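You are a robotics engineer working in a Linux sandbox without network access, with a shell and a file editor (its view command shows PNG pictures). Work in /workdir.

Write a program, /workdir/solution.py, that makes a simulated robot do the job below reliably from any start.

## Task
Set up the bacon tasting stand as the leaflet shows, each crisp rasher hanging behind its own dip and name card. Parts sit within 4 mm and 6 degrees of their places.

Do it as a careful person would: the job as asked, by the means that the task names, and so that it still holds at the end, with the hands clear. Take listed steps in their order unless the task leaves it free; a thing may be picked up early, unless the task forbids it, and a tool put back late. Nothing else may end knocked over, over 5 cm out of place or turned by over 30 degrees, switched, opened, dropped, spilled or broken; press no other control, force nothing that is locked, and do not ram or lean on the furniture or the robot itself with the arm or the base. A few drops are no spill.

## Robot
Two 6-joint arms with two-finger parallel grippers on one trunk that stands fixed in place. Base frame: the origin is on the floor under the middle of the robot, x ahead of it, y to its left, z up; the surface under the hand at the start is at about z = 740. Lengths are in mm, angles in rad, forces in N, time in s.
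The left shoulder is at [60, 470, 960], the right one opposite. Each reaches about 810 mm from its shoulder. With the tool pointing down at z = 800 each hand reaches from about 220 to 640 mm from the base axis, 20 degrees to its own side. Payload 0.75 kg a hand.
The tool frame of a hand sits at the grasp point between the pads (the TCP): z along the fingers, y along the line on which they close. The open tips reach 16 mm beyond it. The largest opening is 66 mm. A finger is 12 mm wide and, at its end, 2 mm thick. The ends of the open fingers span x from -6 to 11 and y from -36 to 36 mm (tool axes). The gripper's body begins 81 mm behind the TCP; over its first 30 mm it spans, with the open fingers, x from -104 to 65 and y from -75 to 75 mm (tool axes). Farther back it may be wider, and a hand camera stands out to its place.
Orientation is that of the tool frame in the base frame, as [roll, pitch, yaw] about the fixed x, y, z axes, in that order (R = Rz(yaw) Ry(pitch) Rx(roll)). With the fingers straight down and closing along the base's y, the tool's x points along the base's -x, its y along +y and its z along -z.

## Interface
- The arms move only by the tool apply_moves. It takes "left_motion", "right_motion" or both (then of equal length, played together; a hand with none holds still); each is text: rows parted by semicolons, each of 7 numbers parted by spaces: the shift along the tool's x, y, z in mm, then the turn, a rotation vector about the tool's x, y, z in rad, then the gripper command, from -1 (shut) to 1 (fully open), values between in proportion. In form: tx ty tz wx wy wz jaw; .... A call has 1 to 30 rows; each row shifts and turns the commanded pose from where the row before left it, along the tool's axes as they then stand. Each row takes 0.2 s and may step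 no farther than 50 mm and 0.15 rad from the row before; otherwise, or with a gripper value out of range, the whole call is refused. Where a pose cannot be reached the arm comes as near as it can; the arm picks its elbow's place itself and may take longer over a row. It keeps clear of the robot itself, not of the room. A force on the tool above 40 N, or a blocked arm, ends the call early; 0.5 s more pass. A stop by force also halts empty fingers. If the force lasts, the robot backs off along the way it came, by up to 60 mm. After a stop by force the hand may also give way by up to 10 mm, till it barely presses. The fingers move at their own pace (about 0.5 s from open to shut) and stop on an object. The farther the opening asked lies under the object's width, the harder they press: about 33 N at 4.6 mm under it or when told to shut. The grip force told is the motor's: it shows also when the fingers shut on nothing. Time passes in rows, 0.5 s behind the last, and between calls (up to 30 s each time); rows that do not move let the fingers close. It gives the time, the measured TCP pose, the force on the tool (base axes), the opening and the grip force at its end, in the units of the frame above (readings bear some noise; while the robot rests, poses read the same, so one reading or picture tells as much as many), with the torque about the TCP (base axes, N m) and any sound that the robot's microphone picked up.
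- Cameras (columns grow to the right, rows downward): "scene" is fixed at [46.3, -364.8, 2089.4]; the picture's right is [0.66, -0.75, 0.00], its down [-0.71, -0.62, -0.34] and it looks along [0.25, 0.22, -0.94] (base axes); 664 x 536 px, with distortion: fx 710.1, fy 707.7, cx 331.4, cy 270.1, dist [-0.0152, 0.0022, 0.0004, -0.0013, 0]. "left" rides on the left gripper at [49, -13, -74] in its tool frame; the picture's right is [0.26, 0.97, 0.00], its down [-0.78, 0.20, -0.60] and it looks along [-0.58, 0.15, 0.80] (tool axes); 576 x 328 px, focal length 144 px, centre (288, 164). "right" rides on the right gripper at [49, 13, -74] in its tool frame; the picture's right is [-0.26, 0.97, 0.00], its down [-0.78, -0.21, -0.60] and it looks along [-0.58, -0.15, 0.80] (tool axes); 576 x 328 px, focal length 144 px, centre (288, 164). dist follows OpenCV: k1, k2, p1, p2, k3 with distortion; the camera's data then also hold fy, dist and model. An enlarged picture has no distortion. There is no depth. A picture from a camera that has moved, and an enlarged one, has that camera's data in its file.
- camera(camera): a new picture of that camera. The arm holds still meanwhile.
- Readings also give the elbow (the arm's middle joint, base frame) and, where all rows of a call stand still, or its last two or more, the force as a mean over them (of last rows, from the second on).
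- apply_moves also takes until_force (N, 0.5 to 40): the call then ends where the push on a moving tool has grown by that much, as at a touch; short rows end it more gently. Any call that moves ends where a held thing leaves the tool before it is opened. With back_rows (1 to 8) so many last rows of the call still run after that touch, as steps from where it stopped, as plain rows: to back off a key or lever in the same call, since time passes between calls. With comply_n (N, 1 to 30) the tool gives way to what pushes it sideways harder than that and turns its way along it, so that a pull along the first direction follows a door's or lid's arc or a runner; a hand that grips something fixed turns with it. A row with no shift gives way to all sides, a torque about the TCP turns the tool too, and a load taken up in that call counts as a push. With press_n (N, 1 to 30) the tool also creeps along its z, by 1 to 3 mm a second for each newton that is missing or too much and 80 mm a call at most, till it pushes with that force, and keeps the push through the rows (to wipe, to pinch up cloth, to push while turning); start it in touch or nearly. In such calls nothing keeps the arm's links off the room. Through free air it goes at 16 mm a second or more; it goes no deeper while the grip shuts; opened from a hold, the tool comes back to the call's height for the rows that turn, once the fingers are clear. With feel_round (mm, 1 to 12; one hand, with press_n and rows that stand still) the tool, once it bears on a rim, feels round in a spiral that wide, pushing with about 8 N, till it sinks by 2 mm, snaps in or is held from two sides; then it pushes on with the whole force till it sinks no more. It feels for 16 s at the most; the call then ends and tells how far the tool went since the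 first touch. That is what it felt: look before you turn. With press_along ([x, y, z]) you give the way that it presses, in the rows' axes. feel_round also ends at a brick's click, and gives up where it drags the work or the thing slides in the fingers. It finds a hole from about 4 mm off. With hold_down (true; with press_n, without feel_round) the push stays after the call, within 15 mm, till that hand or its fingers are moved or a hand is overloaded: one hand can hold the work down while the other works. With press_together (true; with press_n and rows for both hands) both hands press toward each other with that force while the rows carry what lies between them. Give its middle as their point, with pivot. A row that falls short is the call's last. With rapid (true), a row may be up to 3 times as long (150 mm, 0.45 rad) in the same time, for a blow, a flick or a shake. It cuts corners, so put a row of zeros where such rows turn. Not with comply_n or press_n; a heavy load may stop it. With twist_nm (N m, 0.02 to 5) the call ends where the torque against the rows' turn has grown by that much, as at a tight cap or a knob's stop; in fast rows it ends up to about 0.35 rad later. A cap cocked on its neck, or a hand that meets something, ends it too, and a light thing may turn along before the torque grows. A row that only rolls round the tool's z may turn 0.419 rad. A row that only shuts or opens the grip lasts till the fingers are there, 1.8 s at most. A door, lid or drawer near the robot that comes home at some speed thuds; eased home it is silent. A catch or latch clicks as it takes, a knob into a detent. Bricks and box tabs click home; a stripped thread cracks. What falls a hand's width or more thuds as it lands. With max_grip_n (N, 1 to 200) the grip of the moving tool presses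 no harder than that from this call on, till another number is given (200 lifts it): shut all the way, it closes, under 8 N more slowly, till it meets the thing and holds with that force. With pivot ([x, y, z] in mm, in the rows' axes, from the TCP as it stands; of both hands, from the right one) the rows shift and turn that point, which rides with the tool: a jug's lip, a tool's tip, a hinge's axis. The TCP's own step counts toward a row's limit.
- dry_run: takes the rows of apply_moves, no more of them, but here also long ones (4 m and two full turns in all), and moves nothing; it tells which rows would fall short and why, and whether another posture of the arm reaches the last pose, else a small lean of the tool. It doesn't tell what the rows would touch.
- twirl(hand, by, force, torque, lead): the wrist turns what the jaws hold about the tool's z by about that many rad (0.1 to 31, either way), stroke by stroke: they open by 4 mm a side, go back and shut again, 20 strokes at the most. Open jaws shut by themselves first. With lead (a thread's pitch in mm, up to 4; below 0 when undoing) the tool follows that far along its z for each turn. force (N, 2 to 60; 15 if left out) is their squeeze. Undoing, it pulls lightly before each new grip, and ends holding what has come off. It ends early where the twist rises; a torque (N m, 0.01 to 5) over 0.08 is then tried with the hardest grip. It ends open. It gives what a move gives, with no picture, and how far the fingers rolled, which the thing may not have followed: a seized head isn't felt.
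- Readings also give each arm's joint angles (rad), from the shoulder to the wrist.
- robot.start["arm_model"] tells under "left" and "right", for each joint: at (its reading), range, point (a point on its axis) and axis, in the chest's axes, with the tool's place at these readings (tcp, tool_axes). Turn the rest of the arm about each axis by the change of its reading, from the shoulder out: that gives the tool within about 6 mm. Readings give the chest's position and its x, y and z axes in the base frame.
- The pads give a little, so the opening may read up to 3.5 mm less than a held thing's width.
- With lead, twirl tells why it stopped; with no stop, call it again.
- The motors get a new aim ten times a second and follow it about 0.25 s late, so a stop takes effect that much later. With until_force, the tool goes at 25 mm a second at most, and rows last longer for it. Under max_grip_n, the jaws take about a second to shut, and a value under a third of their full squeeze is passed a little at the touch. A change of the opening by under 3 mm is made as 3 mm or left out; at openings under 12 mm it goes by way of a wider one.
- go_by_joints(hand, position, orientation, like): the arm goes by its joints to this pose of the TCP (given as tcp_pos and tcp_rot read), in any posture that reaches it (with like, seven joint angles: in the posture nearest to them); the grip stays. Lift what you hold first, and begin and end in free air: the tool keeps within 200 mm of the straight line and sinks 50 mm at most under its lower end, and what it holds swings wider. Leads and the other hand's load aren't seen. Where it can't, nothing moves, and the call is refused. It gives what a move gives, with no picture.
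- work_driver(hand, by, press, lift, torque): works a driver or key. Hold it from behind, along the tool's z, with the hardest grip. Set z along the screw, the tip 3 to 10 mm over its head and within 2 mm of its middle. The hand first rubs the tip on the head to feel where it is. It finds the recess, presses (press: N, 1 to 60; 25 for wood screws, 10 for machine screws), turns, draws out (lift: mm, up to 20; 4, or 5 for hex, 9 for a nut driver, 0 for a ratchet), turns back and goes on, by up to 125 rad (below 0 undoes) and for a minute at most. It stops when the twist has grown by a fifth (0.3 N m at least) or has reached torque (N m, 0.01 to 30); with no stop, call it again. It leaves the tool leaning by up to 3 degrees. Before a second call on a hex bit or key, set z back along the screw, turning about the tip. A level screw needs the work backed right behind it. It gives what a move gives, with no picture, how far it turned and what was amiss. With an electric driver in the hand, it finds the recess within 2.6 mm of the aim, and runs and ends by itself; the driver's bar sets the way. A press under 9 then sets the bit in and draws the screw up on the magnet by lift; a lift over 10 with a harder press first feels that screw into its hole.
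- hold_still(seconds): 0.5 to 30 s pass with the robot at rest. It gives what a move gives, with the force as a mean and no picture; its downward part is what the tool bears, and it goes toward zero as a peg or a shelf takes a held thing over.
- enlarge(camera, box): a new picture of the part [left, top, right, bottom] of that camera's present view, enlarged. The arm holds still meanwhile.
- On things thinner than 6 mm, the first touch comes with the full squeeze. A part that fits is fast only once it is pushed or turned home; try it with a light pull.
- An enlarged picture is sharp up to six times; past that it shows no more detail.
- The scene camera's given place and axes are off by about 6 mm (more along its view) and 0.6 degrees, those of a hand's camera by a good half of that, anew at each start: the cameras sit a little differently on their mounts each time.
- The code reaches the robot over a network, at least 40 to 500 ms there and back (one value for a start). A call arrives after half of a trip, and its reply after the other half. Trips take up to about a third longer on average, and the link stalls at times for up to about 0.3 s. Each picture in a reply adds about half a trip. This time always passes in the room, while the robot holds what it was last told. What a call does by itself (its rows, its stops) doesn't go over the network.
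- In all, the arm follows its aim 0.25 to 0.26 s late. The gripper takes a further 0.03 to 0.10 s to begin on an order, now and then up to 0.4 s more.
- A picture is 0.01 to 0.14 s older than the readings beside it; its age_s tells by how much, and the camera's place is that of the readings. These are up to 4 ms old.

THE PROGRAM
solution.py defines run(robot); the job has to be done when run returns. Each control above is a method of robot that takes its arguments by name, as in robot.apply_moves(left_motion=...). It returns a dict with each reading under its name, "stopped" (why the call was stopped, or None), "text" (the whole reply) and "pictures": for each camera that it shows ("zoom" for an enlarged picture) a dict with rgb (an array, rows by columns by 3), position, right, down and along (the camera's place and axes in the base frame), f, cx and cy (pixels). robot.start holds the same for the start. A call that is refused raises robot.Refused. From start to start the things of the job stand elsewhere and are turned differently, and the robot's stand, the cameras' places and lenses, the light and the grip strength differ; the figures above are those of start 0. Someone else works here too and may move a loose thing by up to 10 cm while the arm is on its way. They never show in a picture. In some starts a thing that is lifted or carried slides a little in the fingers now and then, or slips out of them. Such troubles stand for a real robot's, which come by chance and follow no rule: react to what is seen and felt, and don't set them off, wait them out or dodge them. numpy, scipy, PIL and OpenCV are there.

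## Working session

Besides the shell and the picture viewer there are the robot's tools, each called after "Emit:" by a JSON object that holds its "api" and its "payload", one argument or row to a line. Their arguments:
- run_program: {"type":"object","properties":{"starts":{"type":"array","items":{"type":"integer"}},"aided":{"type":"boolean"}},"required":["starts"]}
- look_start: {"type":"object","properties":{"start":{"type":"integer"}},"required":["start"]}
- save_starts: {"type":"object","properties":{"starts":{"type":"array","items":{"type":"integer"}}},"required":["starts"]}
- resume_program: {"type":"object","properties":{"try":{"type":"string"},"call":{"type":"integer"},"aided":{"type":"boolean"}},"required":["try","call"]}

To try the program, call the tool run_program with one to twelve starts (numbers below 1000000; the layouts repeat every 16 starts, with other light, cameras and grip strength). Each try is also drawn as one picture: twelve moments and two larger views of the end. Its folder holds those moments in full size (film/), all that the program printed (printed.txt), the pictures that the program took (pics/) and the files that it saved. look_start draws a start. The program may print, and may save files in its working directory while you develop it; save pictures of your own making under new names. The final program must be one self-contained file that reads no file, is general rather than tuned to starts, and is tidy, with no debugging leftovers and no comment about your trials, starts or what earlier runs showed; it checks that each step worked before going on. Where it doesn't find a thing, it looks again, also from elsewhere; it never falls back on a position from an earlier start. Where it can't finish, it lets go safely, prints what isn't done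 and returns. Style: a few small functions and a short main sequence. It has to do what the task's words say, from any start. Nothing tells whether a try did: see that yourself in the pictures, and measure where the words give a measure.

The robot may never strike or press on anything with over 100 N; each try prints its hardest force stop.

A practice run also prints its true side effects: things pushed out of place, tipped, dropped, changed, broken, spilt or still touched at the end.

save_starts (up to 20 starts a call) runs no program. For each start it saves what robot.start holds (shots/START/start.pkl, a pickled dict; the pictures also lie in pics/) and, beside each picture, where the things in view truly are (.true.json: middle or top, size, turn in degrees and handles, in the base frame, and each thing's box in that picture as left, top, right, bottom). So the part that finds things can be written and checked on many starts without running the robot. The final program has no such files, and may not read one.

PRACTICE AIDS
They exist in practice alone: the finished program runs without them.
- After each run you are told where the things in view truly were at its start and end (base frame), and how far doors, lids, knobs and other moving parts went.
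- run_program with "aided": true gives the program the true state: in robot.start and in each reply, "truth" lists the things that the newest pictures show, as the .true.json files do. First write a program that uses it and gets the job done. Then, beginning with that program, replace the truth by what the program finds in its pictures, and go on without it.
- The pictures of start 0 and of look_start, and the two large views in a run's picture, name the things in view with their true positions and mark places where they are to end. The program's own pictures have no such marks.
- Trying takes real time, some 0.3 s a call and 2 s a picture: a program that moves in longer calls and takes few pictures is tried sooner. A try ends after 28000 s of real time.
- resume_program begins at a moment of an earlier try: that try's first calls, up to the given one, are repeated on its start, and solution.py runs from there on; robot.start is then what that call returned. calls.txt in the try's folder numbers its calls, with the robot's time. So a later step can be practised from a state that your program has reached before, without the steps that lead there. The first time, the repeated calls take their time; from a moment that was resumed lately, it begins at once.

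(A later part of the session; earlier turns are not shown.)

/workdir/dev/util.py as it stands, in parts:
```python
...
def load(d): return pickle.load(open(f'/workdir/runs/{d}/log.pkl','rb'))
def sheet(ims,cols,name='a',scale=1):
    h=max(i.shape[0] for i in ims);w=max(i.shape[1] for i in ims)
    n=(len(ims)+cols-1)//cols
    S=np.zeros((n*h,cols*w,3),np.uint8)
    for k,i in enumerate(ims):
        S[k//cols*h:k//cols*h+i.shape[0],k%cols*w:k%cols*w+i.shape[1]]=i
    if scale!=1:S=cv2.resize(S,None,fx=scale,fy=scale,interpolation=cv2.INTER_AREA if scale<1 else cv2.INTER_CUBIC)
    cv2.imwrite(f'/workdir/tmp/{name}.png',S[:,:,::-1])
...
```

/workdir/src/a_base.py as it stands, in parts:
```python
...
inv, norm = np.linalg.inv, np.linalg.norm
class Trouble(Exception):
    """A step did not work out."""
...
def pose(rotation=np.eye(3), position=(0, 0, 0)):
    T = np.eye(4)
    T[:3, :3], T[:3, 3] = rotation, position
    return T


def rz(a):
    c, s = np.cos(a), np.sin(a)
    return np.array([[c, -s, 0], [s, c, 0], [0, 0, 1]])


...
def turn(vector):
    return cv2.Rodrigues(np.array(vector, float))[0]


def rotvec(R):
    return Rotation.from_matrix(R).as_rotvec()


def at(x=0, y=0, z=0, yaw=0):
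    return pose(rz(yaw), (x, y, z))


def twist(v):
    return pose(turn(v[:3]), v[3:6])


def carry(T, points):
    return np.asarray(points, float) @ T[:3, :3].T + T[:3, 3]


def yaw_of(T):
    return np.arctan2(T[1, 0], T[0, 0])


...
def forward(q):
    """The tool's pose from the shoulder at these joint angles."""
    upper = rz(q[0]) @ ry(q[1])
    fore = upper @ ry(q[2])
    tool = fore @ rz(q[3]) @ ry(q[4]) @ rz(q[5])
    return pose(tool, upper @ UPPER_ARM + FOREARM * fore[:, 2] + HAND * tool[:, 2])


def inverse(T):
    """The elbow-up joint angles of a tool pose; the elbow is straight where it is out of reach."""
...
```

```bash
cd /workdir/dev; cat > v2.py <<'E'
from util import *
import sys; sys.path.insert(0,'../src')
from a_base import *
np.set_printoptions(precision=5)
for run in('006_start10','006_start5','005_start0'):
  L=load(run);print(L[-1]['right'],L[-1]['position'],L[-1]['r']['right_tcp_rot'])
  for side,sg in(('left',[-1,1,1,-1,1,-1]),('right',[1]*6)):
    A=[]
    for p in L:
        if p['cam']!=side or p['f']>150:continue
        s=p['r'];q=np.delete(s[side+'_joint angles'],2)*sg
        T=pose(Rotation.from_euler('xyz',s[side+'_tcp_rot']).as_matrix(),s[side+'_tcp_pos'])
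        F=at(60,470*(1 if side=='left' else -1),960)@forward(q)
        C=pose(np.stack([p['right'],p['down'],p['along']],1),p['position']);M=inv(T)@C;N=inv(F)@T
        A.append([*M[:3,3],*np.degrees(rotvec(M[:3,:3])),*N[:3,3],*rotvec(N[:3,:3])*1000])
    if A:print(run,side,np.round(np.mean(A,0),2).tolist(),'\n    ',np.round(np.std(A,0),2).tolist())
E
python v2.py
```

```text
[ 0.743   0.6599 -0.1125] [ 332.8   78.1 1018.4] [3.107, 0.002, -3.14]
006_start10 left [48.37, -12.51, -73.54, -31.17, -23.96, 72.54, -0.15, 0.08, 0.04, -0.2, -0.7, -0.9] 
     [0.27, 0.3, 0.18, 0.07, 0.05, 0.03, 0.31, 0.32, 0.33, 0.86, 1.18, 1.22]
006_start10 right [48.09, 12.6, -74.04, -25.77, -33.42, 100.85, -0.12, 0.11, 0.06, -0.07, -0.48, 1.04] 
     [0.32, 0.39, 0.21, 0.06, 0.07, 0.05, 0.27, 0.31, 0.31, 0.95, 0.83, 1.06]
[-0.5659  0.7162 -0.4084] [365.6 -18.6 924.6] [3.115, -0.002, -3.142]
006_start5 left [49.83, -12.84, -73.37, -31.16, -23.95, 72.46, 0.06, -0.13, 0.16, 0.01, -0.47, -0.98] 
     [0.35, 0.55, 0.19, 0.05, 0.05, 0.03, 0.26, 0.3, 0.38, 1.04, 0.94, 0.76]
006_start5 right [48.36, 13.61, -74.07, -25.72, -33.37, 100.79, -0.22, 0.01, 0.03, 0.05, -1.0, 0.77] 
     [0.58, 0.34, 0.22, 0.05, 0.04, 0.03, 0.29, 0.32, 0.31, 0.9, 1.14, 0.77]
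[0.0719 0.9923 0.1008] [ 367.3 -103.6  907.4] [3.128, 0.355, -2.976]
005_start0 right [47.96, 12.84, -73.84, -25.67, -33.42, 100.75, -0.05, -0.02, 0.18, -0.31, -0.33, 1.1] 
     [0.16, 0.35, 0.2, 0.07, 0.06, 0.03, 0.29, 0.32, 0.24, 1.21, 1.25, 1.12]
```

```bash
cd /workdir; cat > src/d_arm.py <<'E'


# ---------------------------------------------------------------- the arms

DOWN = np.diag([-1.0, 1.0, -1.0])
LOWER = np.array([-2.9, -1.6, 0.55, -2.2, 0.27, -2.85])
UPPER = np.array([2.9, 1.12, 2.85, 2.2, 2.1, 2.85])


def matrix_of(picture):
    axes = np.stack([picture['right'], picture['down'], picture['along']], 1)
    return pose(Rotation.from_matrix(axes).as_matrix(), picture['position'])


def line(A, B, step=20.0):
    """The poses on the straight way from A to B."""
    shift, spin = B[:3, 3] - A[:3, 3], rotvec(A[:3, :3].T @ B[:3, :3])
    n = int(max(norm(shift) / step, norm(spin) / 0.12)) + 1
    return [pose(A[:3, :3] @ turn(spin * t), A[:3, 3] + shift * t) for t in np.arange(1, n + 1) / n]


def rows_between(A, B, jaw):
    rows = []
    for T in line(A, B, 45):
        step, A = inv(A) @ T, T
        rows.append(' '.join('%.6f' % v for v in (*step[:3, 3], *rotvec(step[:3, :3]), jaw)))
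    return rows


class Arm:
    """One arm. It corrects for its joints' zero errors, and learns how far each joint trails its
    command: by a sag, plus a play whose sign is that of the joint's last motion."""

    def __init__(self, robot, side):
        self.robot, self.side, self.sign = robot, side, 1 if side == 'left' else -1
        self.shoulder = np.array([60.0, 470 * self.sign, 960])
        self.zeros, self.opening = np.zeros(6), 66.0
        self.lag = np.array([[0, -5, 0, 0, 0, 0], [5, 14, 8.5, 6, 3, 6]]).T * 1e-3
        self.lag_doubt = np.tile(np.diag([4e-3, 2e-3]) ** 2, (6, 1, 1))
        self.read(robot.start)
        self.command = self.reading
        self.given_mount = inv(self.reading) @ matrix_of(robot.start['pictures'][side])
        self.mount = self.given_mount

    def read(self, reply):
        """Takes in a reply. The coarse joint readings are refined by the finer pose reading."""
        self.reading = pose(Rotation.from_euler('xyz', reply[self.side + '_tcp_rot']).as_matrix(),
                            reply[self.side + '_tcp_pos'])
        self.gap = reply[self.side + '_finger_gap']
        coarse = np.delete(reply[self.side + '_joint angles'], 2) * np.array([-self.sign, 1, 1] * 2)[[0, 1, 2, 3, 4, 3]]

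        def misfit(q):
            error = inv(self.reading) @ self.pose_at(q)
            return np.r_[(q - coarse) / 6e-4, rotvec(error[:3, :3]) / 1e-3, error[:3, 3] / 0.08]
        self.q = least_squares(misfit, coarse, max_nfev=3).x

    def pose_at(self, q):
        return at(*self.shoulder) @ forward(q)

    def angles_at(self, T):
        return inverse(at(*-self.shoulder) @ T)

    @property
    def tool(self):
        return self.pose_at(self.q + self.zeros)

    def strain(self, T):
        """How far (rad) the joints lie beyond their comfortable range at this pose; below 0 within it."""
        q = self.angles_at(T) - self.zeros
        return max((LOWER - q).max(), (q - UPPER).max())

    def send(self, rows):
        for i in range(0, len(rows), 30):
            reply = self.robot.apply_moves(**{self.side + '_motion': ';'.join(rows[i:i + 30])})
            if reply['stopped']:
                break
        self.read(reply)
        if reply['stopped']:
            self.command = self.reading
            self.lag_doubt[:, 0, 0] = 1e-4
            raise Trouble('the %s arm was stopped: %s' % (self.side, reply['stopped']))

    def follow(self, poses, learn=True):
        """Moves through the poses and then slackens, so that friction holds the joints still."""
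        rows, jaw, start, last, way = [], self.opening / 33 - 1, self.q, self.q, np.zeros(6)
        for T in poses:
            q = self.angles_at(T) - self.zeros
            moving = abs(q - last) > 5e-4
            way, last = np.where(moving, np.sign(q - last), way), np.where(moving, q, last)
            aim = q + self.lag[:, 0] + way * self.lag[:, 1]
            rows += rows_between(self.command, self.pose_at(aim), jaw)
            self.command = self.pose_at(aim)
        slack = self.pose_at(q + self.lag[:, 0])
        rows += rows_between(self.command, self.command, jaw) * 2 + rows_between(self.command, slack, jaw)
        self.command = slack
        self.send(rows)
        if learn:
            self.learn(aim - self.q, way, norm(q - start))

    def learn(self, trailing, way, distance):
        self.lag_doubt += np.diag([5e-4 + 3e-3 * min(distance, 1), 2e-4 + 1e-3 * min(distance, 1)]) ** 2
        for j in np.flatnonzero(way):
            h, P = np.array([1, way[j]]), self.lag_doubt[j]
            gain = P @ h / (h @ P @ h + 1e-6)
            self.lag[j] += gain * (trailing[j] - h @ self.lag[j])
            self.lag_doubt[j] = P - np.outer(gain, h @ P)

    def miss(self, T, point=(0, 0, 0)):
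        """How far a point that rides with the tool lies from where pose T would put it."""
        return carry(self.tool, point) - carry(T, point)

    def settle(self, T, within=0.6, point=(0, 0, 0)):
        for _ in range(6):
            if norm(self.miss(T, point)) < within and norm(self.miss(T)) < 2 * within:
                return
            self.follow(line(self.tool, T))

    def grip(self, opening, force=200):
        self.opening = opening
        rows = rows_between(self.command, self.command, opening / 33 - 1) * 6
        self.read(self.robot.apply_moves(**{self.side + '_motion': ';'.join(rows)}, max_grip_n=force))

    def polar(self, T):
        """A pose as swing, radius and height about the shoulder, heading from the swing, and lean."""
        x, y, z = T[:3, 3] - self.shoulder
        swing, upright = np.arctan2(y, x), T[:3, :3] @ DOWN
        heading = np.arctan2(upright[1, 0] - upright[0, 1], upright[0, 0] + upright[1, 1])
        return np.r_[swing, np.hypot(x, y), z, wrap(heading - swing), rotvec(rz(-heading) @ upright)[:2]]

    def unpolar(self, p):
        return pose(rz(p[0] + p[3]) @ turn([*p[4:], 0]) @ DOWN, self.shoulder + rz(p[0]) @ [p[1], 0, p[2]])

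    def arc(self, A, B):
        """The poses on the way round the shoulder from A to B, eased at both ends."""
        a, b = self.polar(A), self.polar(B)
        n = int(np.max(abs(b - a) * [max(a[1], b[1]) / 24, 1 / 24, 1 / 24, 10, 10, 10])) + 2
        t = np.arange(1, n + 1) / n
        return [self.unpolar(a + (b - a) * s) for s in t - np.sin(2 * np.pi * t) / 16]

    @property
    def parked(self):
        return self.unpolar([self.sign * np.pi / 2, 300, 120, 0, 0, 0])
E
python - <<'E'
import re
s=open('/workdir/src/a_base.py').read()
if 'def wrap' not in s:
    s=s.replace("def yaw_of(T):","def wrap(angle):\n    return (angle + np.pi) % (2 * np.pi) - np.pi\n\n\ndef yaw_of(T):")
open('/workdir/src/a_base.py','w').write(s)
s=open('/workdir/src/d_arm.py').read()
s=s.replace("* np.array([-self.sign, 1, 1] * 2)[[0, 1, 2, 3, 4, 3]]","* np.where([1, 0, 0, 1, 0, 1], -self.sign, 1)")
open('/workdir/src/d_arm.py','w').write(s)
E
cat > dev/p_survey.py <<'E'


import pickle
np.set_printoptions(precision=2,suppress=True,linewidth=160)
def run(robot):
    LOG=[]
    arms=[Arm(robot,s) for s in('left','right')]
    for a in arms:
        up=a.tool.copy();up[2,3]=1070
        a.follow(line(a.tool,up)+a.arc(up,a.parked))
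    def snap(box):
        r=robot.enlarge(camera='scene',box=[int(v) for v in box]);p=dict(r['pictures']['zoom']);p['truth']=r.get('truth');p['box']=box;LOG.append(p);return p
    for b in[(0,0,332,268),(332,0,664,268),(0,268,332,536),(332,268,664,536)]:snap(b)
    try:snap((0,0,664,536))
    except Exception as e:print(e)
    pickle.dump(LOG,open('log.pkl','wb'))
    # servo test
    rng=np.random.default_rng(0)
    for a in arms:
        T=a.unpolar([-a.sign*.5,rng.uniform(400,540),60,rng.uniform(-1,1),0,-.2])
        a.follow(a.arc(a.tool,T));out=[norm(a.miss(T))]
        for k in range(4):
            T=at(*rng.normal(0,2,2),-10)@T
            for i in range(3):
                a.follow(line(a.tool,T));out.append(norm(a.miss(T)))
        print(a.side,np.array(out),a.lag.T*1000)
        a.follow(a.arc(a.tool,a.parked))
E
cat src/a_base.py src/d_arm.py dev/p_survey.py > solution.py
```

```text
(no output)
```

Emit:
{"api": "run_program", "payload": {
  "starts": [0,13],
  "aided": true
}}

```text
start 0: the program ran to its end; ended at 105 s after 41 calls; force stops 0; side effects: none; picture: runs/013_start0/film.png
truly, at the start (base frame, mm): walnut tasting stand middle [418.0, -85.0, 758.0], turned -86.0 degrees; brass post middle [254.0, 251.0, 829.0], turned -85.0 degrees; brass post middle [258.0, 198.0, 829.0], turned -85.0 degrees; bacon rail middle [256.0, -50.0, 747.0], turned 96.0 degrees; crisp maple rasher middle [397.0, -377.0, 815.0], turned 7.0 degrees; mustard cup middle [435.0, 298.0, 758.0], turned 74.0 degrees; maple name card middle [481.0, 194.0, 774.0], turned -82.0 degrees; crisp pepper rasher middle [274.0, -391.0, 815.0], turned 7.0 degrees; barbecue sauce cup middle [358.0, 374.0, 758.0], turned -95.0 degrees; pepper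 name card middle [386.0, 180.0, 774.0], turned -82.0 degrees; crisp chilli rasher middle [458.0, -370.0, 815.0], turned 7.0 degrees; ketchup cup middle [333.0, 298.0, 758.0], turned 80.0 degrees; chilli name card middle [434.0, 187.0, 774.0], turned -82.0 degrees; crisp herb rasher middle [335.0, -384.0, 815.0], turned 7.0 degrees; herb dip cup middle [528.0, 303.0, 758.0], turned -90.0 degrees; herb name card middle [339.0, 173.0, 774.0], turned -82.0 degrees
truly, at the end (base frame, mm): walnut tasting stand middle [418.0, -85.0, 758.0], turned -86.0 degrees; brass post middle [254.0, 251.0, 829.0], turned -85.0 degrees; brass post middle [258.0, 198.0, 829.0], turned -85.0 degrees; bacon rail middle [256.0, -50.0, 747.0], turned 96.0 degrees; crisp maple rasher middle [397.0, -377.0, 815.0], turned 7.0 degrees; mustard cup middle [435.0, 298.0, 758.0], turned 74.0 degrees; maple name card middle [481.0, 194.0, 774.0], turned -82.0 degrees; crisp pepper rasher middle [274.0, -391.0, 815.0], turned 7.0 degrees; barbecue sauce cup middle [358.0, 374.0, 758.0], turned -95.0 degrees; pepper name card middle [386.0, 180.0, 774.0], turned -82.0 degrees; crisp chilli rasher middle [458.0, -370.0, 815.0], turned 7.0 degrees; ketchup cup middle [333.0, 298.0, 758.0], turned 80.0 degrees; chilli name card middle [434.0, 187.0, 774.0], turned -82.0 degrees; crisp herb rasher middle [335.0, -384.0, 815.0], turned 7.0 degrees; herb dip cup middle [528.0, 303.0, 758.0], turned -90.0 degrees; herb name card middle [339.0, 173.0, 774.0], turned -82.0 degrees
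left [5.12 4.16 2.47 0.91 3.67 1.3  1.33 0.9  0.57 1.03 1.5  1.04 1.16] [[ 1.38 -7.42  4.61 -3.51 -5.95 -1.1 ]
 [ 3.8  12.24  5.08  1.6   2.92  5.65]]
right [10.02 10.82  0.87  1.05  1.99  2.32  0.9   1.48  1.98  0.89  2.4   2.32  1.69] [[  5.57  -1.87  -5.21 -13.27   3.31   6.82]
 [  2.94  12.19   5.47   2.7   -2.59   4.27]]

start 13: the program ran to its end; ended at 103 s after 41 calls; force stops 0; side effects: none; picture: runs/013_start13/film.png
truly, at the start (base frame, mm): walnut tasting stand middle [446.0, -115.0, 758.0], turned -88.0 degrees; brass post middle [314.0, 175.0, 829.0], turned -77.0 degrees; brass post middle [326.0, 123.0, 829.0], turned -77.0 degrees; bacon rail middle [320.0, -185.0, 747.0], turned -90.0 degrees; crisp maple rasher middle [569.0, -494.0, 815.0], turned -24.0 degrees; mustard cup middle [566.0, 302.0, 758.0], turned 168.0 degrees; maple name card middle [553.0, 197.0, 774.0], turned -87.0 degrees; crisp pepper rasher middle [456.0, -444.0, 815.0], turned -24.0 degrees; barbecue sauce cup middle [694.0, 273.0, 758.0], turned -160.0 degrees; pepper name card middle [457.0, 193.0, 774.0], turned -87.0 degrees; crisp chilli rasher middle [626.0, -519.0, 815.0], turned -24.0 degrees; ketchup cup middle [452.0, 318.0, 758.0], turned 80.0 degrees; chilli name card middle [505.0, 195.0, 774.0], turned -87.0 degrees; crisp herb rasher middle [513.0, -469.0, 815.0], turned -24.0 degrees; herb dip cup middle [689.0, 137.0, 758.0], turned -36.0 degrees; herb name card middle [409.0, 191.0, 774.0], turned -87.0 degrees
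truly, at the end (base frame, mm): walnut tasting stand middle [446.0, -115.0, 758.0], turned -88.0 degrees; brass post middle [314.0, 175.0, 829.0], turned -77.0 degrees; brass post middle [326.0, 123.0, 829.0], turned -77.0 degrees; bacon rail middle [320.0, -185.0, 747.0], turned -90.0 degrees; crisp maple rasher middle [569.0, -494.0, 815.0], turned -24.0 degrees; mustard cup middle [566.0, 302.0, 758.0], turned 168.0 degrees; maple name card middle [553.0, 197.0, 774.0], turned -87.0 degrees; crisp pepper rasher middle [456.0, -444.0, 815.0], turned -24.0 degrees; barbecue sauce cup middle [694.0, 273.0, 758.0], turned -160.0 degrees; pepper name card middle [457.0, 193.0, 774.0], turned -87.0 degrees; crisp chilli rasher middle [626.0, -519.0, 815.0], turned -24.0 degrees; ketchup cup middle [452.0, 318.0, 758.0], turned 80.0 degrees; chilli name card middle [505.0, 195.0, 774.0], turned -87.0 degrees; crisp herb rasher middle [513.0, -469.0, 815.0], turned -24.0 degrees; herb dip cup middle [689.0, 137.0, 758.0], turned -36.0 degrees; herb name card middle [409.0, 191.0, 774.0], turned -87.0 degrees
left [4.31 4.5  4.07 2.31 1.24 0.94 1.05 1.62 1.04 1.25 1.34 4.49 1.04] [[-0.82 -7.09  1.81  3.64 -4.64 -3.66]
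 [ 3.72 13.97  7.63  0.68  0.64  5.32]]
right [7.48 7.78 2.32 1.48 3.46 1.79 2.71 2.37 2.04 2.07 1.02 1.04 0.64] [[  3.47  -8.21   0.48 -14.73   2.55   4.29]
 [  4.28  14.09   4.34   2.4    2.     5.89]]
```

```bash
cd /workdir; cat > dev/p_servo.py <<'E'


import pickle
np.set_printoptions(precision=1,suppress=True,linewidth=200)
def run(robot):
    a=Arm(robot,'right')
    T=a.unpolar([.5,500,40,.3,0,-.2])
    a.follow(a.arc(a.tool,T));a.follow(line(a.tool,T))
    q0=a.angles_at(T);c0=a.angles_at(a.command);LOG=[]
    def cmd(dq,hold=0,tag=''):
        C=a.pose_at(c0+np.array(dq)*1e-3);a.send(rows_between(a.command,C,1)+rows_between(C,C,1)*hold);a.command=C
        print(tag,np.array(dq,float),'->',(a.q-q0)*1000,a.reading[:3,3]-T[:3,3]);LOG.append((dq,a.q-q0))
    for i in range(4):cmd([0]*6,0,'rest')
    for j in(0,4,3):
        for v in [*range(2,17,2),*range(14,-17,-2),-8,0]:
            d=[0]*6;d[j]=v;cmd(d,0,'j%d'%j)
    for i in range(12):
        cmd([0,3*(-1)**i,0,0,0,0],0,'inband')
E
cat src/a_base.py src/d_arm.py dev/p_servo.py > solution.py
```

```text
(no output)
```

Emit:
{"api": "run_program", "payload": {
  "starts": [0],
  "aided": true
}}

```text
start 0: the program ran to its end; ended at 91 s after 96 calls; force stops 0; side effects: none; picture: runs/014_start0/film.png
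truly, at the start (base frame, mm): walnut tasting stand middle [418.0, -85.0, 758.0], turned -86.0 degrees; brass post middle [254.0, 251.0, 829.0], turned -85.0 degrees; brass post middle [258.0, 198.0, 829.0], turned -85.0 degrees; bacon rail middle [256.0, -50.0, 747.0], turned 96.0 degrees; crisp maple rasher middle [397.0, -377.0, 815.0], turned 7.0 degrees; mustard cup middle [435.0, 298.0, 758.0], turned 74.0 degrees; maple name card middle [481.0, 194.0, 774.0], turned -82.0 degrees; crisp pepper rasher middle [274.0, -391.0, 815.0], turned 7.0 degrees; barbecue sauce cup middle [358.0, 374.0, 758.0], turned -95.0 degrees; pepper name card middle [386.0, 180.0, 774.0], turned -82.0 degrees; crisp chilli rasher middle [458.0, -370.0, 815.0], turned 7.0 degrees; ketchup cup middle [333.0, 298.0, 758.0], turned 80.0 degrees; chilli name card middle [434.0, 187.0, 774.0], turned -82.0 degrees; crisp herb rasher middle [335.0, -384.0, 815.0], turned 7.0 degrees; herb dip cup middle [528.0, 303.0, 758.0], turned -90.0 degrees; herb name card middle [339.0, 173.0, 774.0], turned -82.0 degrees
truly, at the end (base frame, mm): walnut tasting stand middle [418.0, -85.0, 758.0], turned -86.0 degrees; brass post middle [254.0, 251.0, 829.0], turned -85.0 degrees; brass post middle [258.0, 198.0, 829.0], turned -85.0 degrees; bacon rail middle [256.0, -50.0, 747.0], turned 96.0 degrees; crisp maple rasher middle [397.0, -377.0, 815.0], turned 7.0 degrees; mustard cup middle [435.0, 298.0, 758.0], turned 74.0 degrees; maple name card middle [481.0, 194.0, 774.0], turned -82.0 degrees; crisp pepper rasher middle [274.0, -391.0, 815.0], turned 7.0 degrees; barbecue sauce cup middle [358.0, 374.0, 758.0], turned -95.0 degrees; pepper name card middle [386.0, 180.0, 774.0],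 turned -82.0 degrees; crisp chilli rasher middle [458.0, -370.0, 815.0], turned 7.0 degrees; ketchup cup middle [333.0, 298.0, 758.0], turned 80.0 degrees; chilli name card middle [434.0, 187.0, 774.0], turned -82.0 degrees; herb dip cup middle [528.0, 303.0, 758.0], turned -90.0 degrees; herb name card middle [339.0, 173.0, 774.0], turned -82.0 degrees; tasting stand leaflet middle [676.0, -154.0, 873.0], turned -80.0 degrees
 1.5 2.5]
j3 [ 0.  0.  0. 16.  0.  0.] -> [-2.9 -2.2 -3.9 14.9 -3.5 -7.2] [0.7 2.  2.8]
j3 [ 0.  0.  0. 14.  0.  0.] -> [-2.9 -2.2 -3.9 14.9 -3.5 -7.2] [0.7 2.  2.8]
j3 [ 0.  0.  0. 12.  0.  0.] -> [-2.3 -2.6 -3.2 14.5 -4.6 -7.1] [0.6 2.1 2.8]
j3 [ 0.  0.  0. 10.  0.  0.] -> [-2.7 -2.6 -2.9 15.8 -4.5 -7.3] [0.5 2.1 2.7]
j3 [0. 0. 0. 8. 0. 0.] -> [-2.5 -2.5 -2.8 14.  -4.6 -7.1] [0.6 1.9 2.6]
j3 [0. 0. 0. 6. 0. 0.] -> [-2.5 -2.5 -2.8 14.  -4.6 -7.1] [0.6 1.9 2.6]
j3 [0. 0. 0. 4. 0. 0.] -> [-2.8 -2.7 -2.9 14.5 -4.5 -7.2] [0.6 1.9 2.7]
j3 [0. 0. 0. 2. 0. 0.] -> [-2.8 -2.7 -2.9 14.5 -4.5 -7.2] [0.6 1.9 2.7]
j3 [0. 0. 0. 0. 0. 0.] -> [-2.6 -1.5 -3.4  1.1  3.7 -7.3] [ 0.5 -0.9  1.8]
j3 [ 0.  0.  0. -2.  0.  0.] -> [-2.2 -1.6 -3.8  0.6  3.6 -7.1] [ 0.6 -0.8  2. ]
j3 [ 0.  0.  0. -4.  0.  0.] -> [-2.1 -1.4 -4.7  0.2  4.2 -7. ] [ 0.6 -0.8  2.1]
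j3 [ 0.  0.  0. -6.  0.  0.] -> [-2.  -1.3 -5.   0.2  4.  -7. ] [ 0.7 -0.7  2.2]
j3 [ 0.  0.  0. -8.  0.  0.] -> [-2.1 -1.2 -5.4  0.4  3.4 -7. ] [ 0.9 -0.6  2.3]
j3 [  0.   0.   0. -10.   0.   0.] -> [-2.2 -1.7 -5.1 -0.1  2.1 -7. ] [ 1.1 -0.7  2.5]
j3 [  0.   0.   0. -12.   0.   0.] -> [-2.3 -1.9 -5.3 -9.8  3.8 -7.2] [ 1.7 -2.5  2.5]
j3 [  0.   0.   0. -14.   0.   0.] -> [ -2.3  -2.2  -5.2 -10.2   0.9  -7.1] [ 2.2 -2.4  2.7]
j3 [  0.   0.   0. -16.   0.   0.] -> [ -2.2  -2.1  -5.3 -10.2   0.8  -7.1] [ 2.2 -2.3  2.7]
j3 [ 0.  0.  0. -8.  0.  0.] -> [-1.7 -1.3 -5.9 -6.5  3.  -7. ] [ 1.6 -1.5  2.4]
j3 [0. 0. 0. 0. 0. 0.] -> [-2.2 -1.6 -5.8  0.3 -1.6 -7.1] [ 1.9 -0.2  2.8]
inband [0. 3. 0. 0. 0. 0.] -> [-2.3 -1.4 -5.9  2.2 -1.6 -7.2] [1.8 0.1 2.8]
inband [ 0. -3.  0.  0.  0.  0.] -> [-2.5 -1.2 -6.6  2.1  5.9 -7.2] [ 0.6 -0.6  2.6]
inband [0. 3. 0. 0. 0. 0.] -> [-2.3 -1.4 -6.5  2.1  2.  -7.2] [ 1.2 -0.2  2.8]
inband [ 0. -3.  0.  0.  0.  0.] -> [-2.4 -1.2 -8.5  2.2  7.2 -7.2] [ 0.7 -0.5  3.2]
inband [0. 3. 0. 0. 0. 0.] -> [-2.2 -0.8 -9.4  2.2  0.6 -7.1] [2.1 0.3 3.6]
inband [ 0. -3.  0.  0.  0.  0.] -> [-1.9 -1.2 -8.9  2.5  4.2 -7.1] [1.2 0.1 3.5]
inband [0. 3. 0. 0. 0. 0.] -> [-2.6 -1.2 -9.2  2.2  0.6 -7.2] [2.1 0.1 3.7]
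inband [ 0. -3.  0.  0.  0.  0.] -> [-2.5 -1.1 -9.4  2.1  6.1 -7.2] [ 1.1 -0.4  3.5]
inband [0. 3. 0. 0. 0. 0.] -> [-2.3 -1.  -9.3  2.3  1.4 -7.2] [1.9 0.2 3.6]
inband [ 0. -3.  0.  0.  0.  0.] -> [ -2.4  -0.1 -10.2   2.1   5.9  -7.2] [ 1.3 -0.2  3.3]
inband [0. 3. 0. 0. 0. 0.] -> [-2.5 -0.5 -9.8  2.2  2.3 -7.2] [ 1.8 -0.   3.5]
inband [ 0. -3.  0.  0.  0.  0.] -> [-2.6 -0.4 -9.8  2.2  4.3 -7.2] [ 1.5 -0.2  3.4]
```

```bash
cd /workdir; cat runs/014_start0/printed.txt | sed 's/  */ /g'
```

```text
rest [0. 0. 0. 0. 0. 0.] -> [-1.8 -1.6 3.7 2.3 -6.4 -3.3] [ 0.6 -0.2 -0.2]
rest [0. 0. 0. 0. 0. 0.] -> [-1.7 -1.8 3.8 2.4 -6.3 -3.3] [ 0.5 -0.2 -0.1]
rest [0. 0. 0. 0. 0. 0.] -> [-1.6 -1.9 3.6 2.4 -6.3 -3.2] [ 0.5 -0.1 0. ]
rest [0. 0. 0. 0. 0. 0.] -> [-1.6 -1.9 3.6 2.4 -6.3 -3.2] [ 0.5 -0.1 0. ]
j0 [2. 0. 0. 0. 0. 0.] -> [-1.5 -2.1 3.8 2.1 -8.2 -3.2] [ 0.8 -0. 0.1]
j0 [4. 0. 0. 0. 0. 0.] -> [ 1.5 -2.1 4. 0.3 -4.9 -3.3] [-0.4 0.7 -0.1]
j0 [6. 0. 0. 0. 0. 0.] -> [ 3.6 -1.9 3.7 0.3 -5.2 -3.3] [-0.8 1.7 -0.1]
j0 [8. 0. 0. 0. 0. 0.] -> [ 6.7 -2. 3.3 -0.7 -5.3 -3.2] [-1.3 2.9 0.1]
j0 [10. 0. 0. 0. 0. 0.] -> [ 8.9 -2.4 3.6 -0.9 -5.1 -2.4] [-2. 3.8 0.2]
j0 [12. 0. 0. 0. 0. 0.] -> [ 8.9 -1.9 2.2 -0.7 -0.8 -2.4] [-2.5 3.6 0.2]
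j0 [14. 0. 0. 0. 0. 0.] -> [10.4 -2.4 1.6 4.3 1.1 -1.8] [-3.5 5. 0.7]
j0 [16. 0. 0. 0. 0. 0.] -> [10.6 -2.6 1.4 4.6 0.8 -1.8] [-3.5 5.2 0.9]
j0 [14. 0. 0. 0. 0. 0.] -> [10.9 -2.7 1.2 4.4 0.9 -2.2] [-3.5 5.3 1. ]
j0 [12. 0. 0. 0. 0. 0.] -> [10.5 -2.2 0.1 5.9 1.1 -3.6] [-3.4 5.4 1.1]
j0 [10. 0. 0. 0. 0. 0.] -> [10.7 -1.7 -0.2 4.7 -1.3 -3.3] [-2.8 5.6 1. ]
j0 [8. 0. 0. 0. 0. 0.] -> [10.7 -1.8 -0. 4.4 -3.2 -3.2] [-2.5 5.7 1.1]
j0 [6. 0. 0. 0. 0. 0.] -> [10.6 -1.9 -0.3 4.4 -3.3 -3.2] [-2.4 5.7 1.2]
j0 [4. 0. 0. 0. 0. 0.] -> [ 9.6 -2.3 -0. 1.8 -2.8 -3.6] [-2.1 4.7 1.3]
j0 [2. 0. 0. 0. 0. 0.] -> [ 8.8 -2.2 -0.2 2.3 -2.9 -3.3] [-1.9 4.5 1.3]
j0 [0. 0. 0. 0. 0. 0.] -> [ 4.1 -2.5 0.3 2.4 -2.4 -3.8] [-1. 2.3 1.3]
j0 [-2. 0. 0. 0. 0. 0.] -> [ 3.8 -2.6 0.2 2.5 -2.4 -3.3] [-0.9 2.2 1.4]
j0 [-4. 0. 0. 0. 0. 0.] -> [ 1.2 -2.3 -0.5 2. -1.4 -3.4] [-0.2 1. 1.4]
j0 [-6. 0. 0. 0. 0. 0.] -> [-0.2 -1.8 -1.5 0.2 -0.5 -5.1] [0.3 0.1 1.4]
j0 [-8. 0. 0. 0. 0. 0.] -> [-1.9 -1.7 -2.1 0.3 -0.8 -5. ] [ 0.9 -0.5 1.6]
j0 [-10. 0. 0. 0. 0. 0.] -> [-6.1 -1.8 -2.2 0.6 0.8 -4.9] [ 1.6 -2.4 1.6]
j0 [-12. 0. 0. 0. 0. 0.] -> [-8.3 -1.6 -2.6 0.6 0.5 -4.9] [ 2.3 -3.3 1.7]
j0 [-14. 0. 0. 0. 0. 0.] -> [-10. -1.9 -2.4 2.5 0.9 -5.2] [ 2.4 -3.8 1.8]
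j0 [-16. 0. 0. 0. 0. 0.] -> [-14.2 -1.7 -3. 4.3 4.1 -4.9] [ 2.8 -5.6 1.8]
j0 [-8. 0. 0. 0. 0. 0.] -> [-13.8 -1.6 -2.6 4.2 -4.9 -4.8] [ 4.2 -4.7 1.9]
j0 [0. 0. 0. 0. 0. 0.] -> [-6. -2.1 -2.7 2.2 -2.7 -4.9] [ 2.1 -1.8 2.1]
j4 [0. 0. 0. 0. 2. 0.] -> [-6. -2.1 -2.7 2.2 -2.7 -4.9] [ 2.1 -1.8 2.1]
j4 [0. 0. 0. 0. 4. 0.] -> [-5.9 -2.1 -2.7 2.1 -2.7 -5.4] [ 2.1 -1.8 2.1]
j4 [0. 0. 0. 0. 6. 0.] -> [-5.5 -2. -3.1 4.4 11. -5.5] [-0.5 -2.3 1.7]
j4 [0. 0. 0. 0. 8. 0.] -> [-5.4 -1.9 -3.4 4.4 10.8 -5.4] [-0.4 -2.2 1.8]
j4 [ 0. 0. 0. 0. 10. 0.] -> [-5.4 -1.9 -3.4 4.4 10.8 -5.4] [-0.4 -2.2 1.8]
j4 [ 0. 0. 0. 0. 12. 0.] -> [-5.5 -1.9 -3.6 4.2 6.8 -5.4] [ 0.4 -1.9 2. ]
j4 [ 0. 0. 0. 0. 14. 0.] -> [-5.4 -1.9 -3.4 4.2 6.9 -5.4] [ 0.3 -1.9 1.9]
j4 [ 0. 0. 0. 0. 16. 0.] -> [-5.3 -1.4 -3.8 6.2 12.3 -7.3] [-0.7 -1.9 1.6]
j4 [ 0. 0. 0. 0. 14. 0.] -> [-5.2 -1.7 -3.1 4.6 13. -8.9] [-0.9 -2.3 1.5]
j4 [ 0. 0. 0. 0. 12. 0.] -> [-5.3 -1.8 -3.5 4.3 13.6 -9.1] [-0.9 -2.4 1.6]
j4 [ 0. 0. 0. 0. 10. 0.] -> [-5.4 -2.3 -3.5 4.1 15.9 -9.1] [-1.3 -2.7 1.8]
j4 [0. 0. 0. 0. 8. 0.] -> [-5.3 -2.4 -3.9 4.4 10.6 -9.1] [-0.3 -2.1 2.2]
j4 [0. 0. 0. 0. 6. 0.] -> [-5.2 -2. -4.7 4.5 9.5 -9.1] [ 0. -1.9 2.3]
j4 [0. 0. 0. 0. 4. 0.] -> [-5.2 -2. -4.7 4.5 9.5 -9.1] [ 0. -1.9 2.3]
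j4 [0. 0. 0. 0. 2. 0.] -> [-5.3 -2. -4.3 4.6 -1.8 -9.1] [ 2. -0.9 2.6]
j4 [0. 0. 0. 0. 0. 0.] -> [-5.1 -2.1 -3.7 4.7 -3. -9.1] [ 2. -0.8 2.5]
j4 [ 0. 0. 0. 0. -2. 0.] -> [-5.1 -1.3 -5.2 4.7 -1.2 -9.1] [ 2. -0.8 2.5]
j4 [ 0. 0. 0. 0. -4. 0.] -> [-5. -1.4 -5.3 4.7 -1.3 -9. ] [ 2. -0.7 2.6]
j4 [ 0. 0. 0. 0. -6. 0.] -> [-5. -1.4 -5.3 4.7 -1.3 -9. ] [ 2. -0.7 2.6]
j4 [ 0. 0. 0. 0. -8. 0.] -> [ -4.8 -1.1 -5. 4.5 -10.4 -9. ] [3.5 0.1 2.7]
j4 [ 0. 0. 0. 0. -10. 0.] -> [ -4.5 -1.1 -5. 4.1 -10.4 -8.9] [3.5 0.1 2.7]
j4 [ 0. 0. 0. 0. -12. 0.] -> [ -4.3 -1.2 -4.9 4.2 -10.4 -8.8] [3.4 0.2 2.7]
j4 [ 0. 0. 0. 0. -14. 0.] -> [ -4.1 -1.3 -5.1 4.2 -10.4 -8.8] [3.4 0.3 2.8]
j4 [ 0. 0. 0. 0. -16. 0.] -> [ -3.4 -1.3 -5.1 2.6 -10. -7. ] [3.3 0.3 2.8]
j4 [ 0. 0. 0. 0. -8. 0.] -> [ -3.2 -1.5 -4.8 2.4 -11.9 -7. ] [3.5 0.5 2.9]
j4 [0. 0. 0. 0. 0. 0.] -> [-3.5 -1.6 -5.1 4. -3.2 -7.4] [ 2. -0.1 2.7]
j3 [0. 0. 0. 2. 0. 0.] -> [-3.5 -1.6 -4.9 4. -3.1 -7.4] [ 1.9 -0.1 2.6]
j3 [0. 0. 0. 4. 0. 0.] -> [-3.4 -1.7 -4.7 4. -2.9 -7.4] [ 1.8 -0.1 2.6]
j3 [0. 0. 0. 6. 0. 0.] -> [-3.2 -1.6 -4.8 4.1 -3. -7.3] [ 1.8 -0. 2.6]
j3 [0. 0. 0. 8. 0. 0.] -> [-3.2 -1.7 -4.7 6.4 -2.7 -7.2] [1.5 0.4 2.6]
j3 [ 0. 0. 0. 10. 0. 0.] -> [-2.7 -1.9 -4.9 7.9 -2.9 -7.2] [1.3 0.9 2.8]
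j3 [ 0. 0. 0. 12. 0. 0.] -> [-2.9 -1.8 -4.1 11.6 -3.7 -7. ] [1.1 1.5 2.6]
j3 [ 0. 0. 0. 14. 0. 0.] -> [-2.8 -1.8 -3.8 11.7 -3.6 -7. ] [1. 1.5 2.5]
j3 [ 0. 0. 0. 16. 0. 0.] -> [-2.9 -2.2 -3.9 14.9 -3.5 -7.2] [0.7 2. 2.8]
j3 [ 0. 0. 0. 14. 0. 0.] -> [-2.9 -2.2 -3.9 14.9 -3.5 -7.2] [0.7 2. 2.8]
j3 [ 0. 0. 0. 12. 0. 0.] -> [-2.3 -2.6 -3.2 14.5 -4.6 -7.1] [0.6 2.1 2.8]
j3 [ 0. 0. 0. 10. 0. 0.] -> [-2.7 -2.6 -2.9 15.8 -4.5 -7.3] [0.5 2.1 2.7]
j3 [0. 0. 0. 8. 0. 0.] -> [-2.5 -2.5 -2.8 14. -4.6 -7.1] [0.6 1.9 2.6]
j3 [0. 0. 0. 6. 0. 0.] -> [-2.5 -2.5 -2.8 14. -4.6 -7.1] [0.6 1.9 2.6]
j3 [0. 0. 0. 4. 0. 0.] -> [-2.8 -2.7 -2.9 14.5 -4.5 -7.2] [0.6 1.9 2.7]
j3 [0. 0. 0. 2. 0. 0.] -> [-2.8 -2.7 -2.9 14.5 -4.5 -7.2] [0.6 1.9 2.7]
j3 [0. 0. 0. 0. 0. 0.] -> [-2.6 -1.5 -3.4 1.1 3.7 -7.3] [ 0.5 -0.9 1.8]
j3 [ 0. 0. 0. -2. 0. 0.] -> [-2.2 -1.6 -3.8 0.6 3.6 -7.1] [ 0.6 -0.8 2. ]
j3 [ 0. 0. 0. -4. 0. 0.] -> [-2.1 -1.4 -4.7 0.2 4.2 -7. ] [ 0.6 -0.8 2.1]
j3 [ 0. 0. 0. -6. 0. 0.] -> [-2. -1.3 -5. 0.2 4. -7. ] [ 0.7 -0.7 2.2]
j3 [ 0. 0. 0. -8. 0. 0.] -> [-2.1 -1.2 -5.4 0.4 3.4 -7. ] [ 0.9 -0.6 2.3]
j3 [ 0. 0. 0. -10. 0. 0.] -> [-2.2 -1.7 -5.1 -0.1 2.1 -7. ] [ 1.1 -0.7 2.5]
j3 [ 0. 0. 0. -12. 0. 0.] -> [-2.3 -1.9 -5.3 -9.8 3.8 -7.2] [ 1.7 -2.5 2.5]
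j3 [ 0. 0. 0. -14. 0. 0.] -> [ -2.3 -2.2 -5.2 -10.2 0.9 -7.1] [ 2.2 -2.4 2.7]
j3 [ 0. 0. 0. -16. 0. 0.] -> [ -2.2 -2.1 -5.3 -10.2 0.8 -7.1] [ 2.2 -2.3 2.7]
j3 [ 0. 0. 0. -8. 0. 0.] -> [-1.7 -1.3 -5.9 -6.5 3. -7. ] [ 1.6 -1.5 2.4]
j3 [0. 0. 0. 0. 0. 0.] -> [-2.2 -1.6 -5.8 0.3 -1.6 -7.1] [ 1.9 -0.2 2.8]
inband [0. 3. 0. 0. 0. 0.] -> [-2.3 -1.4 -5.9 2.2 -1.6 -7.2] [1.8 0.1 2.8]
inband [ 0. -3. 0. 0. 0. 0.] -> [-2.5 -1.2 -6.6 2.1 5.9 -7.2] [ 0.6 -0.6 2.6]
inband [0. 3. 0. 0. 0. 0.] -> [-2.3 -1.4 -6.5 2.1 2. -7.2] [ 1.2 -0.2 2.8]
inband [ 0. -3. 0. 0. 0. 0.] -> [-2.4 -1.2 -8.5 2.2 7.2 -7.2] [ 0.7 -0.5 3.2]
inband [0. 3. 0. 0. 0. 0.] -> [-2.2 -0.8 -9.4 2.2 0.6 -7.1] [2.1 0.3 3.6]
inband [ 0. -3. 0. 0. 0. 0.] -> [-1.9 -1.2 -8.9 2.5 4.2 -7.1] [1.2 0.1 3.5]
inband [0. 3. 0. 0. 0. 0.] -> [-2.6 -1.2 -9.2 2.2 0.6 -7.2] [2.1 0.1 3.7]
inband [ 0. -3. 0. 0. 0. 0.] -> [-2.5 -1.1 -9.4 2.1 6.1 -7.2] [ 1.1 -0.4 3.5]
inband [0. 3. 0. 0. 0. 0.] -> [-2.3 -1. -9.3 2.3 1.4 -7.2] [1.9 0.2 3.6]
inband [ 0. -3. 0. 0. 0. 0.] -> [ -2.4 -0.1 -10.2 2.1 5.9 -7.2] [ 1.3 -0.2 3.3]
inband [0. 3. 0. 0. 0. 0.] -> [-2.5 -0.5 -9.8 2.2 2.3 -7.2] [ 1.8 -0. 3.5]
inband [ 0. -3. 0. 0. 0. 0.] -> [-2.6 -0.4 -9.8 2.2 4.3 -7.2] [ 1.5 -0.2 3.4]
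```

```bash
cd /workdir; cat > dev/p_servo.py <<'E'


import pickle
np.set_printoptions(precision=1,suppress=True,linewidth=200)
def run(robot):
    a=Arm(robot,'right')
    T=a.unpolar([.5,450,40,.3,0,-.2])
    a.follow(a.arc(a.tool,T));a.follow(line(a.tool,T))
    q0=a.angles_at(T);LOG={}
    for tag,row,n in(('rz',[0,0,0,0,0,.0015],40),('ry',[0,0,0,0,.0015,0],40),('tx',[.3,0,0,0,0,0],40),('ty',[0,.3,0,0,0,0],40),('ry-',[0,0,0,0,-.0015,0],40)):
        LOG[tag]=[]
        for i in range(n):
            r=robot.apply_moves(right_motion=' '.join(map(str,row))+' 1');a.read(r);a.command=a.command@twist(np.array(row)[[3,4,5,0,1,2]])
            LOG[tag].append((a.q-q0,a.angles_at(a.command)-q0,a.command,a.reading))
    pickle.dump(LOG,open('log.pkl','wb'))
    print(r['text']);print(robot.dry_run(right_motion='0.3 0 0 0 0 0.001 1'))
E
cat src/a_base.py src/d_arm.py dev/p_servo.py > solution.py
```

```text
(no output)
```

Emit:
{"api": "run_program", "payload": {
  "starts": [0],
  "aided": true
}}

```text
start 0: the program ran to its end; ended at 187 s after 203 calls; force stops 0; side effects: none; picture: runs/015_start0/film.png
truly, at the start (base frame, mm): walnut tasting stand middle [418.0, -85.0, 758.0], turned -86.0 degrees; brass post middle [254.0, 251.0, 829.0], turned -85.0 degrees; brass post middle [258.0, 198.0, 829.0], turned -85.0 degrees; bacon rail middle [256.0, -50.0, 747.0], turned 96.0 degrees; crisp maple rasher middle [397.0, -377.0, 815.0], turned 7.0 degrees; mustard cup middle [435.0, 298.0, 758.0], turned 74.0 degrees; maple name card middle [481.0, 194.0, 774.0], turned -82.0 degrees; crisp pepper rasher middle [274.0, -391.0, 815.0], turned 7.0 degrees; barbecue sauce cup middle [358.0, 374.0, 758.0], turned -95.0 degrees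; pepper name card middle [386.0, 180.0, 774.0], turned -82.0 degrees; crisp chilli rasher middle [458.0, -370.0, 815.0], turned 7.0 degrees; ketchup cup middle [333.0, 298.0, 758.0], turned 80.0 degrees; chilli name card middle [434.0, 187.0, 774.0], turned -82.0 degrees; crisp herb rasher middle [335.0, -384.0, 815.0], turned 7.0 degrees; herb dip cup middle [528.0, 303.0, 758.0], turned -90.0 degrees; herb name card middle [339.0, 173.0, 774.0], turned -82.0 degrees
truly, at the end (base frame, mm): walnut tasting stand middle [418.0, -85.0, 758.0], turned -86.0 degrees; brass post middle [254.0, 251.0, 829.0], turned -85.0 degrees; brass post middle [258.0, 198.0, 829.0], turned -85.0 degrees; bacon rail middle [256.0, -50.0, 747.0], turned 96.0 degrees; crisp maple rasher middle [397.0, -377.0, 815.0], turned 7.0 degrees; mustard cup middle [435.0, 298.0, 758.0], turned 74.0 degrees; maple name card middle [481.0, 194.0, 774.0], turned -82.0 degrees; barbecue sauce cup middle [358.0, 374.0, 758.0], turned -95.0 degrees; pepper name card middle [386.0, 180.0, 774.0], turned -82.0 degrees; crisp chilli rasher middle [458.0, -370.0, 815.0], turned 7.0 degrees; ketchup cup middle [333.0, 298.0, 758.0], turned 80.0 degrees; chilli name card middle [434.0, 187.0, 774.0], turned -82.0 degrees; herb dip cup middle [528.0, 303.0, 758.0], turned -90.0 degrees; herb name card middle [339.0, 173.0, 774.0], turned -82.0 degrees; baking rack middle [366.0, -380.0, 798.0], turned 7.0 degrees; card holder middle [410.0, 183.0, 752.0], turned -82.0 degrees
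 [0.1, 0.1, 960.1]
chest axes: [[1.0, 0.0, 0.0], [0.0, 1.0, 0.0], [0.0, 0.0, 1.0]]
{'stopped': None, 'text': 'every row is in reach', 'every row is in reach': '', 'truth': [{'name': 'walnut tasting stand', 'centre': [418.0, -85.0, 758.0], 'size': [380.0, 170.0, 36.0], 'yaw': -86.0, 'tilt': 0, 'foot_top_z': [740.0, 776.0]}, {'name': 'brass post', 'centre': [254.0, 251.0, 829.0], 'size': [14.0, 14.0, 171.0], 'yaw': -85.0, 'tilt': 0, 'foot_top_z': [744.0, 915.0]}, {'name': 'brass post', 'centre': [258.0, 198.0, 829.0], 'size': [14.0, 14.0, 171.0], 'yaw': -85.0, 'tilt': 0, 'foot_top_z': [744.0, 915.0]}, {'name': 'bacon rail', 'centre': [256.0, -50.0, 747.0], 'size': [358.0, 20.0, 14.0], 'yaw': 96.0, 'tilt': 0, 'foot_top_z': [740.0, 754.0]}, {'name': 'crisp maple rasher', 'centre': [397.0, -377.0, 815.0], 'size': [30.0, 34.0, 88.0], 'yaw': 7.0, 'tilt': 0, 'foot_top_z': [771.0, 859.0]}, {'name': 'mustard cup', 'centre': [435.0, 298.0, 758.0], 'size': [46.0, 46.0, 36.0], 'yaw': 74.0, 'tilt': 0, 'foot_top_z': [740.0, 776.0]}, {'name': 'maple name card', 'centre': [481.0, 194.0, 774.0], 'size': [56.0, 2.0, 44.0], 'yaw': -82.0, 'tilt': 0, 'foot_top_z': [752.0, 796.0]}, {'name': 'crisp pepper rasher', 'centre': [274.0, -391.0, 815.0], 'size': [30.0, 34.0, 88.0], 'yaw': 7.0, 'tilt': 0, 'foot_top_z': [771.0, 859.0]}, {'name': 'barbecue sauce cup', 'centre': [358.0, 374.0, 758.0], 'size': [46.0, 46.0, 36.0], 'yaw': -95.0, 'tilt': 0, 'foot_top_z': [740.0, 776.0]}, {'name': 'pepper name card', 'centre': [386.0, 180.0, 774.0], 'size': [56.0, 2.0, 44.0], 'yaw': -82.0, 'tilt': 0, 'foot_top_z': [752.0, 796.0]}, {'name': 'crisp chilli rasher', 'centre': [458.0, -370.0, 815.0], 'size': [30.0, 34.0, 88.0], 'yaw': 7.0, 'tilt': 0, 'foot_top_z': [771.0, 859.0]}, {'name': 'ketchup cup', 'centre':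 [333.0, 298.0, 758.0], 'size': [46.0, 46.0, 36.0], 'yaw': 80.0, 'tilt': 0, 'foot_top_z': [740.0, 776.0]}, {'name': 'chilli name card', 'centre': [434.0, 187.0, 774.0], 'size': [56.0, 2.0, 44.0], 'yaw': -82.0, 'tilt': 0, 'foot_top_z': [752.0, 796.0]}, {'name': 'crisp herb rasher', 'centre': [335.0, -384.0, 815.0], 'size': [30.0, 34.0, 88.0], 'yaw': 7.0, 'tilt': 0, 'foot_top_z': [771.0, 859.0]}, {'name': 'herb dip cup', 'centre': [528.0, 303.0, 758.0], 'size': [46.0, 46.0, 36.0], 'yaw': -90.0, 'tilt': 0, 'foot_top_z': [740.0, 776.0]}, {'name': 'herb name card', 'centre': [339.0, 173.0, 774.0], 'size': [56.0, 2.0, 44.0], 'yaw': -82.0, 'tilt': 0, 'foot_top_z': [752.0, 796.0]}], 'pictures': {}}
```

```bash
cd /workdir/dev; python -c "import matplotlib" ; cat > plot.py <<'E'
from util import *
def plot(series,title='',w=420,h=260):
    im=np.full((h,w,3),255,np.uint8);A=np.concatenate([np.ravel(s) for s in series]);lo,hi=A.min()-1e-9,A.max()+1e-9
    cols=[(255,0,0),(0,0,255),(0,150,0),(200,120,0),(150,0,150),(0,150,150)]
    for s,c in zip(series,cols):
        P=np.stack([np.linspace(10,w-10,len(s)),h-10-(np.array(s)-lo)/(hi-lo)*(h-35)],1).astype(np.int32)
        cv2.polylines(im,[P],False,c,1,cv2.LINE_AA)
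        for p in P:cv2.circle(im,tuple(p),2,c,-1)
    cv2.putText(im,'%s [%.1f..%.1f]'%(title,lo,hi),(5,15),0,.5,(0,0,0),1);return im
E
python - <<'E'
from plot import *
L=load('015_start0');ims=[]
for tag,js in(('rz',[5,4,3]),('ry',[4,3,2]),('tx',[0,4,2]),('ty',[0,4,3]),('ry-',[4,3,2])):
    for j in js:ims.append(plot([[l[0][j]*1e3 for l in L[tag]],[l[1][j]*1e3 for l in L[tag]]],tag+' q%d'%j))
sheet(ims,3)
E
```

```text
Traceback (most recent call last):
  File "<string>", line 1, in <module>
    import matplotlib
ModuleNotFoundError: No module named 'matplotlib'
```

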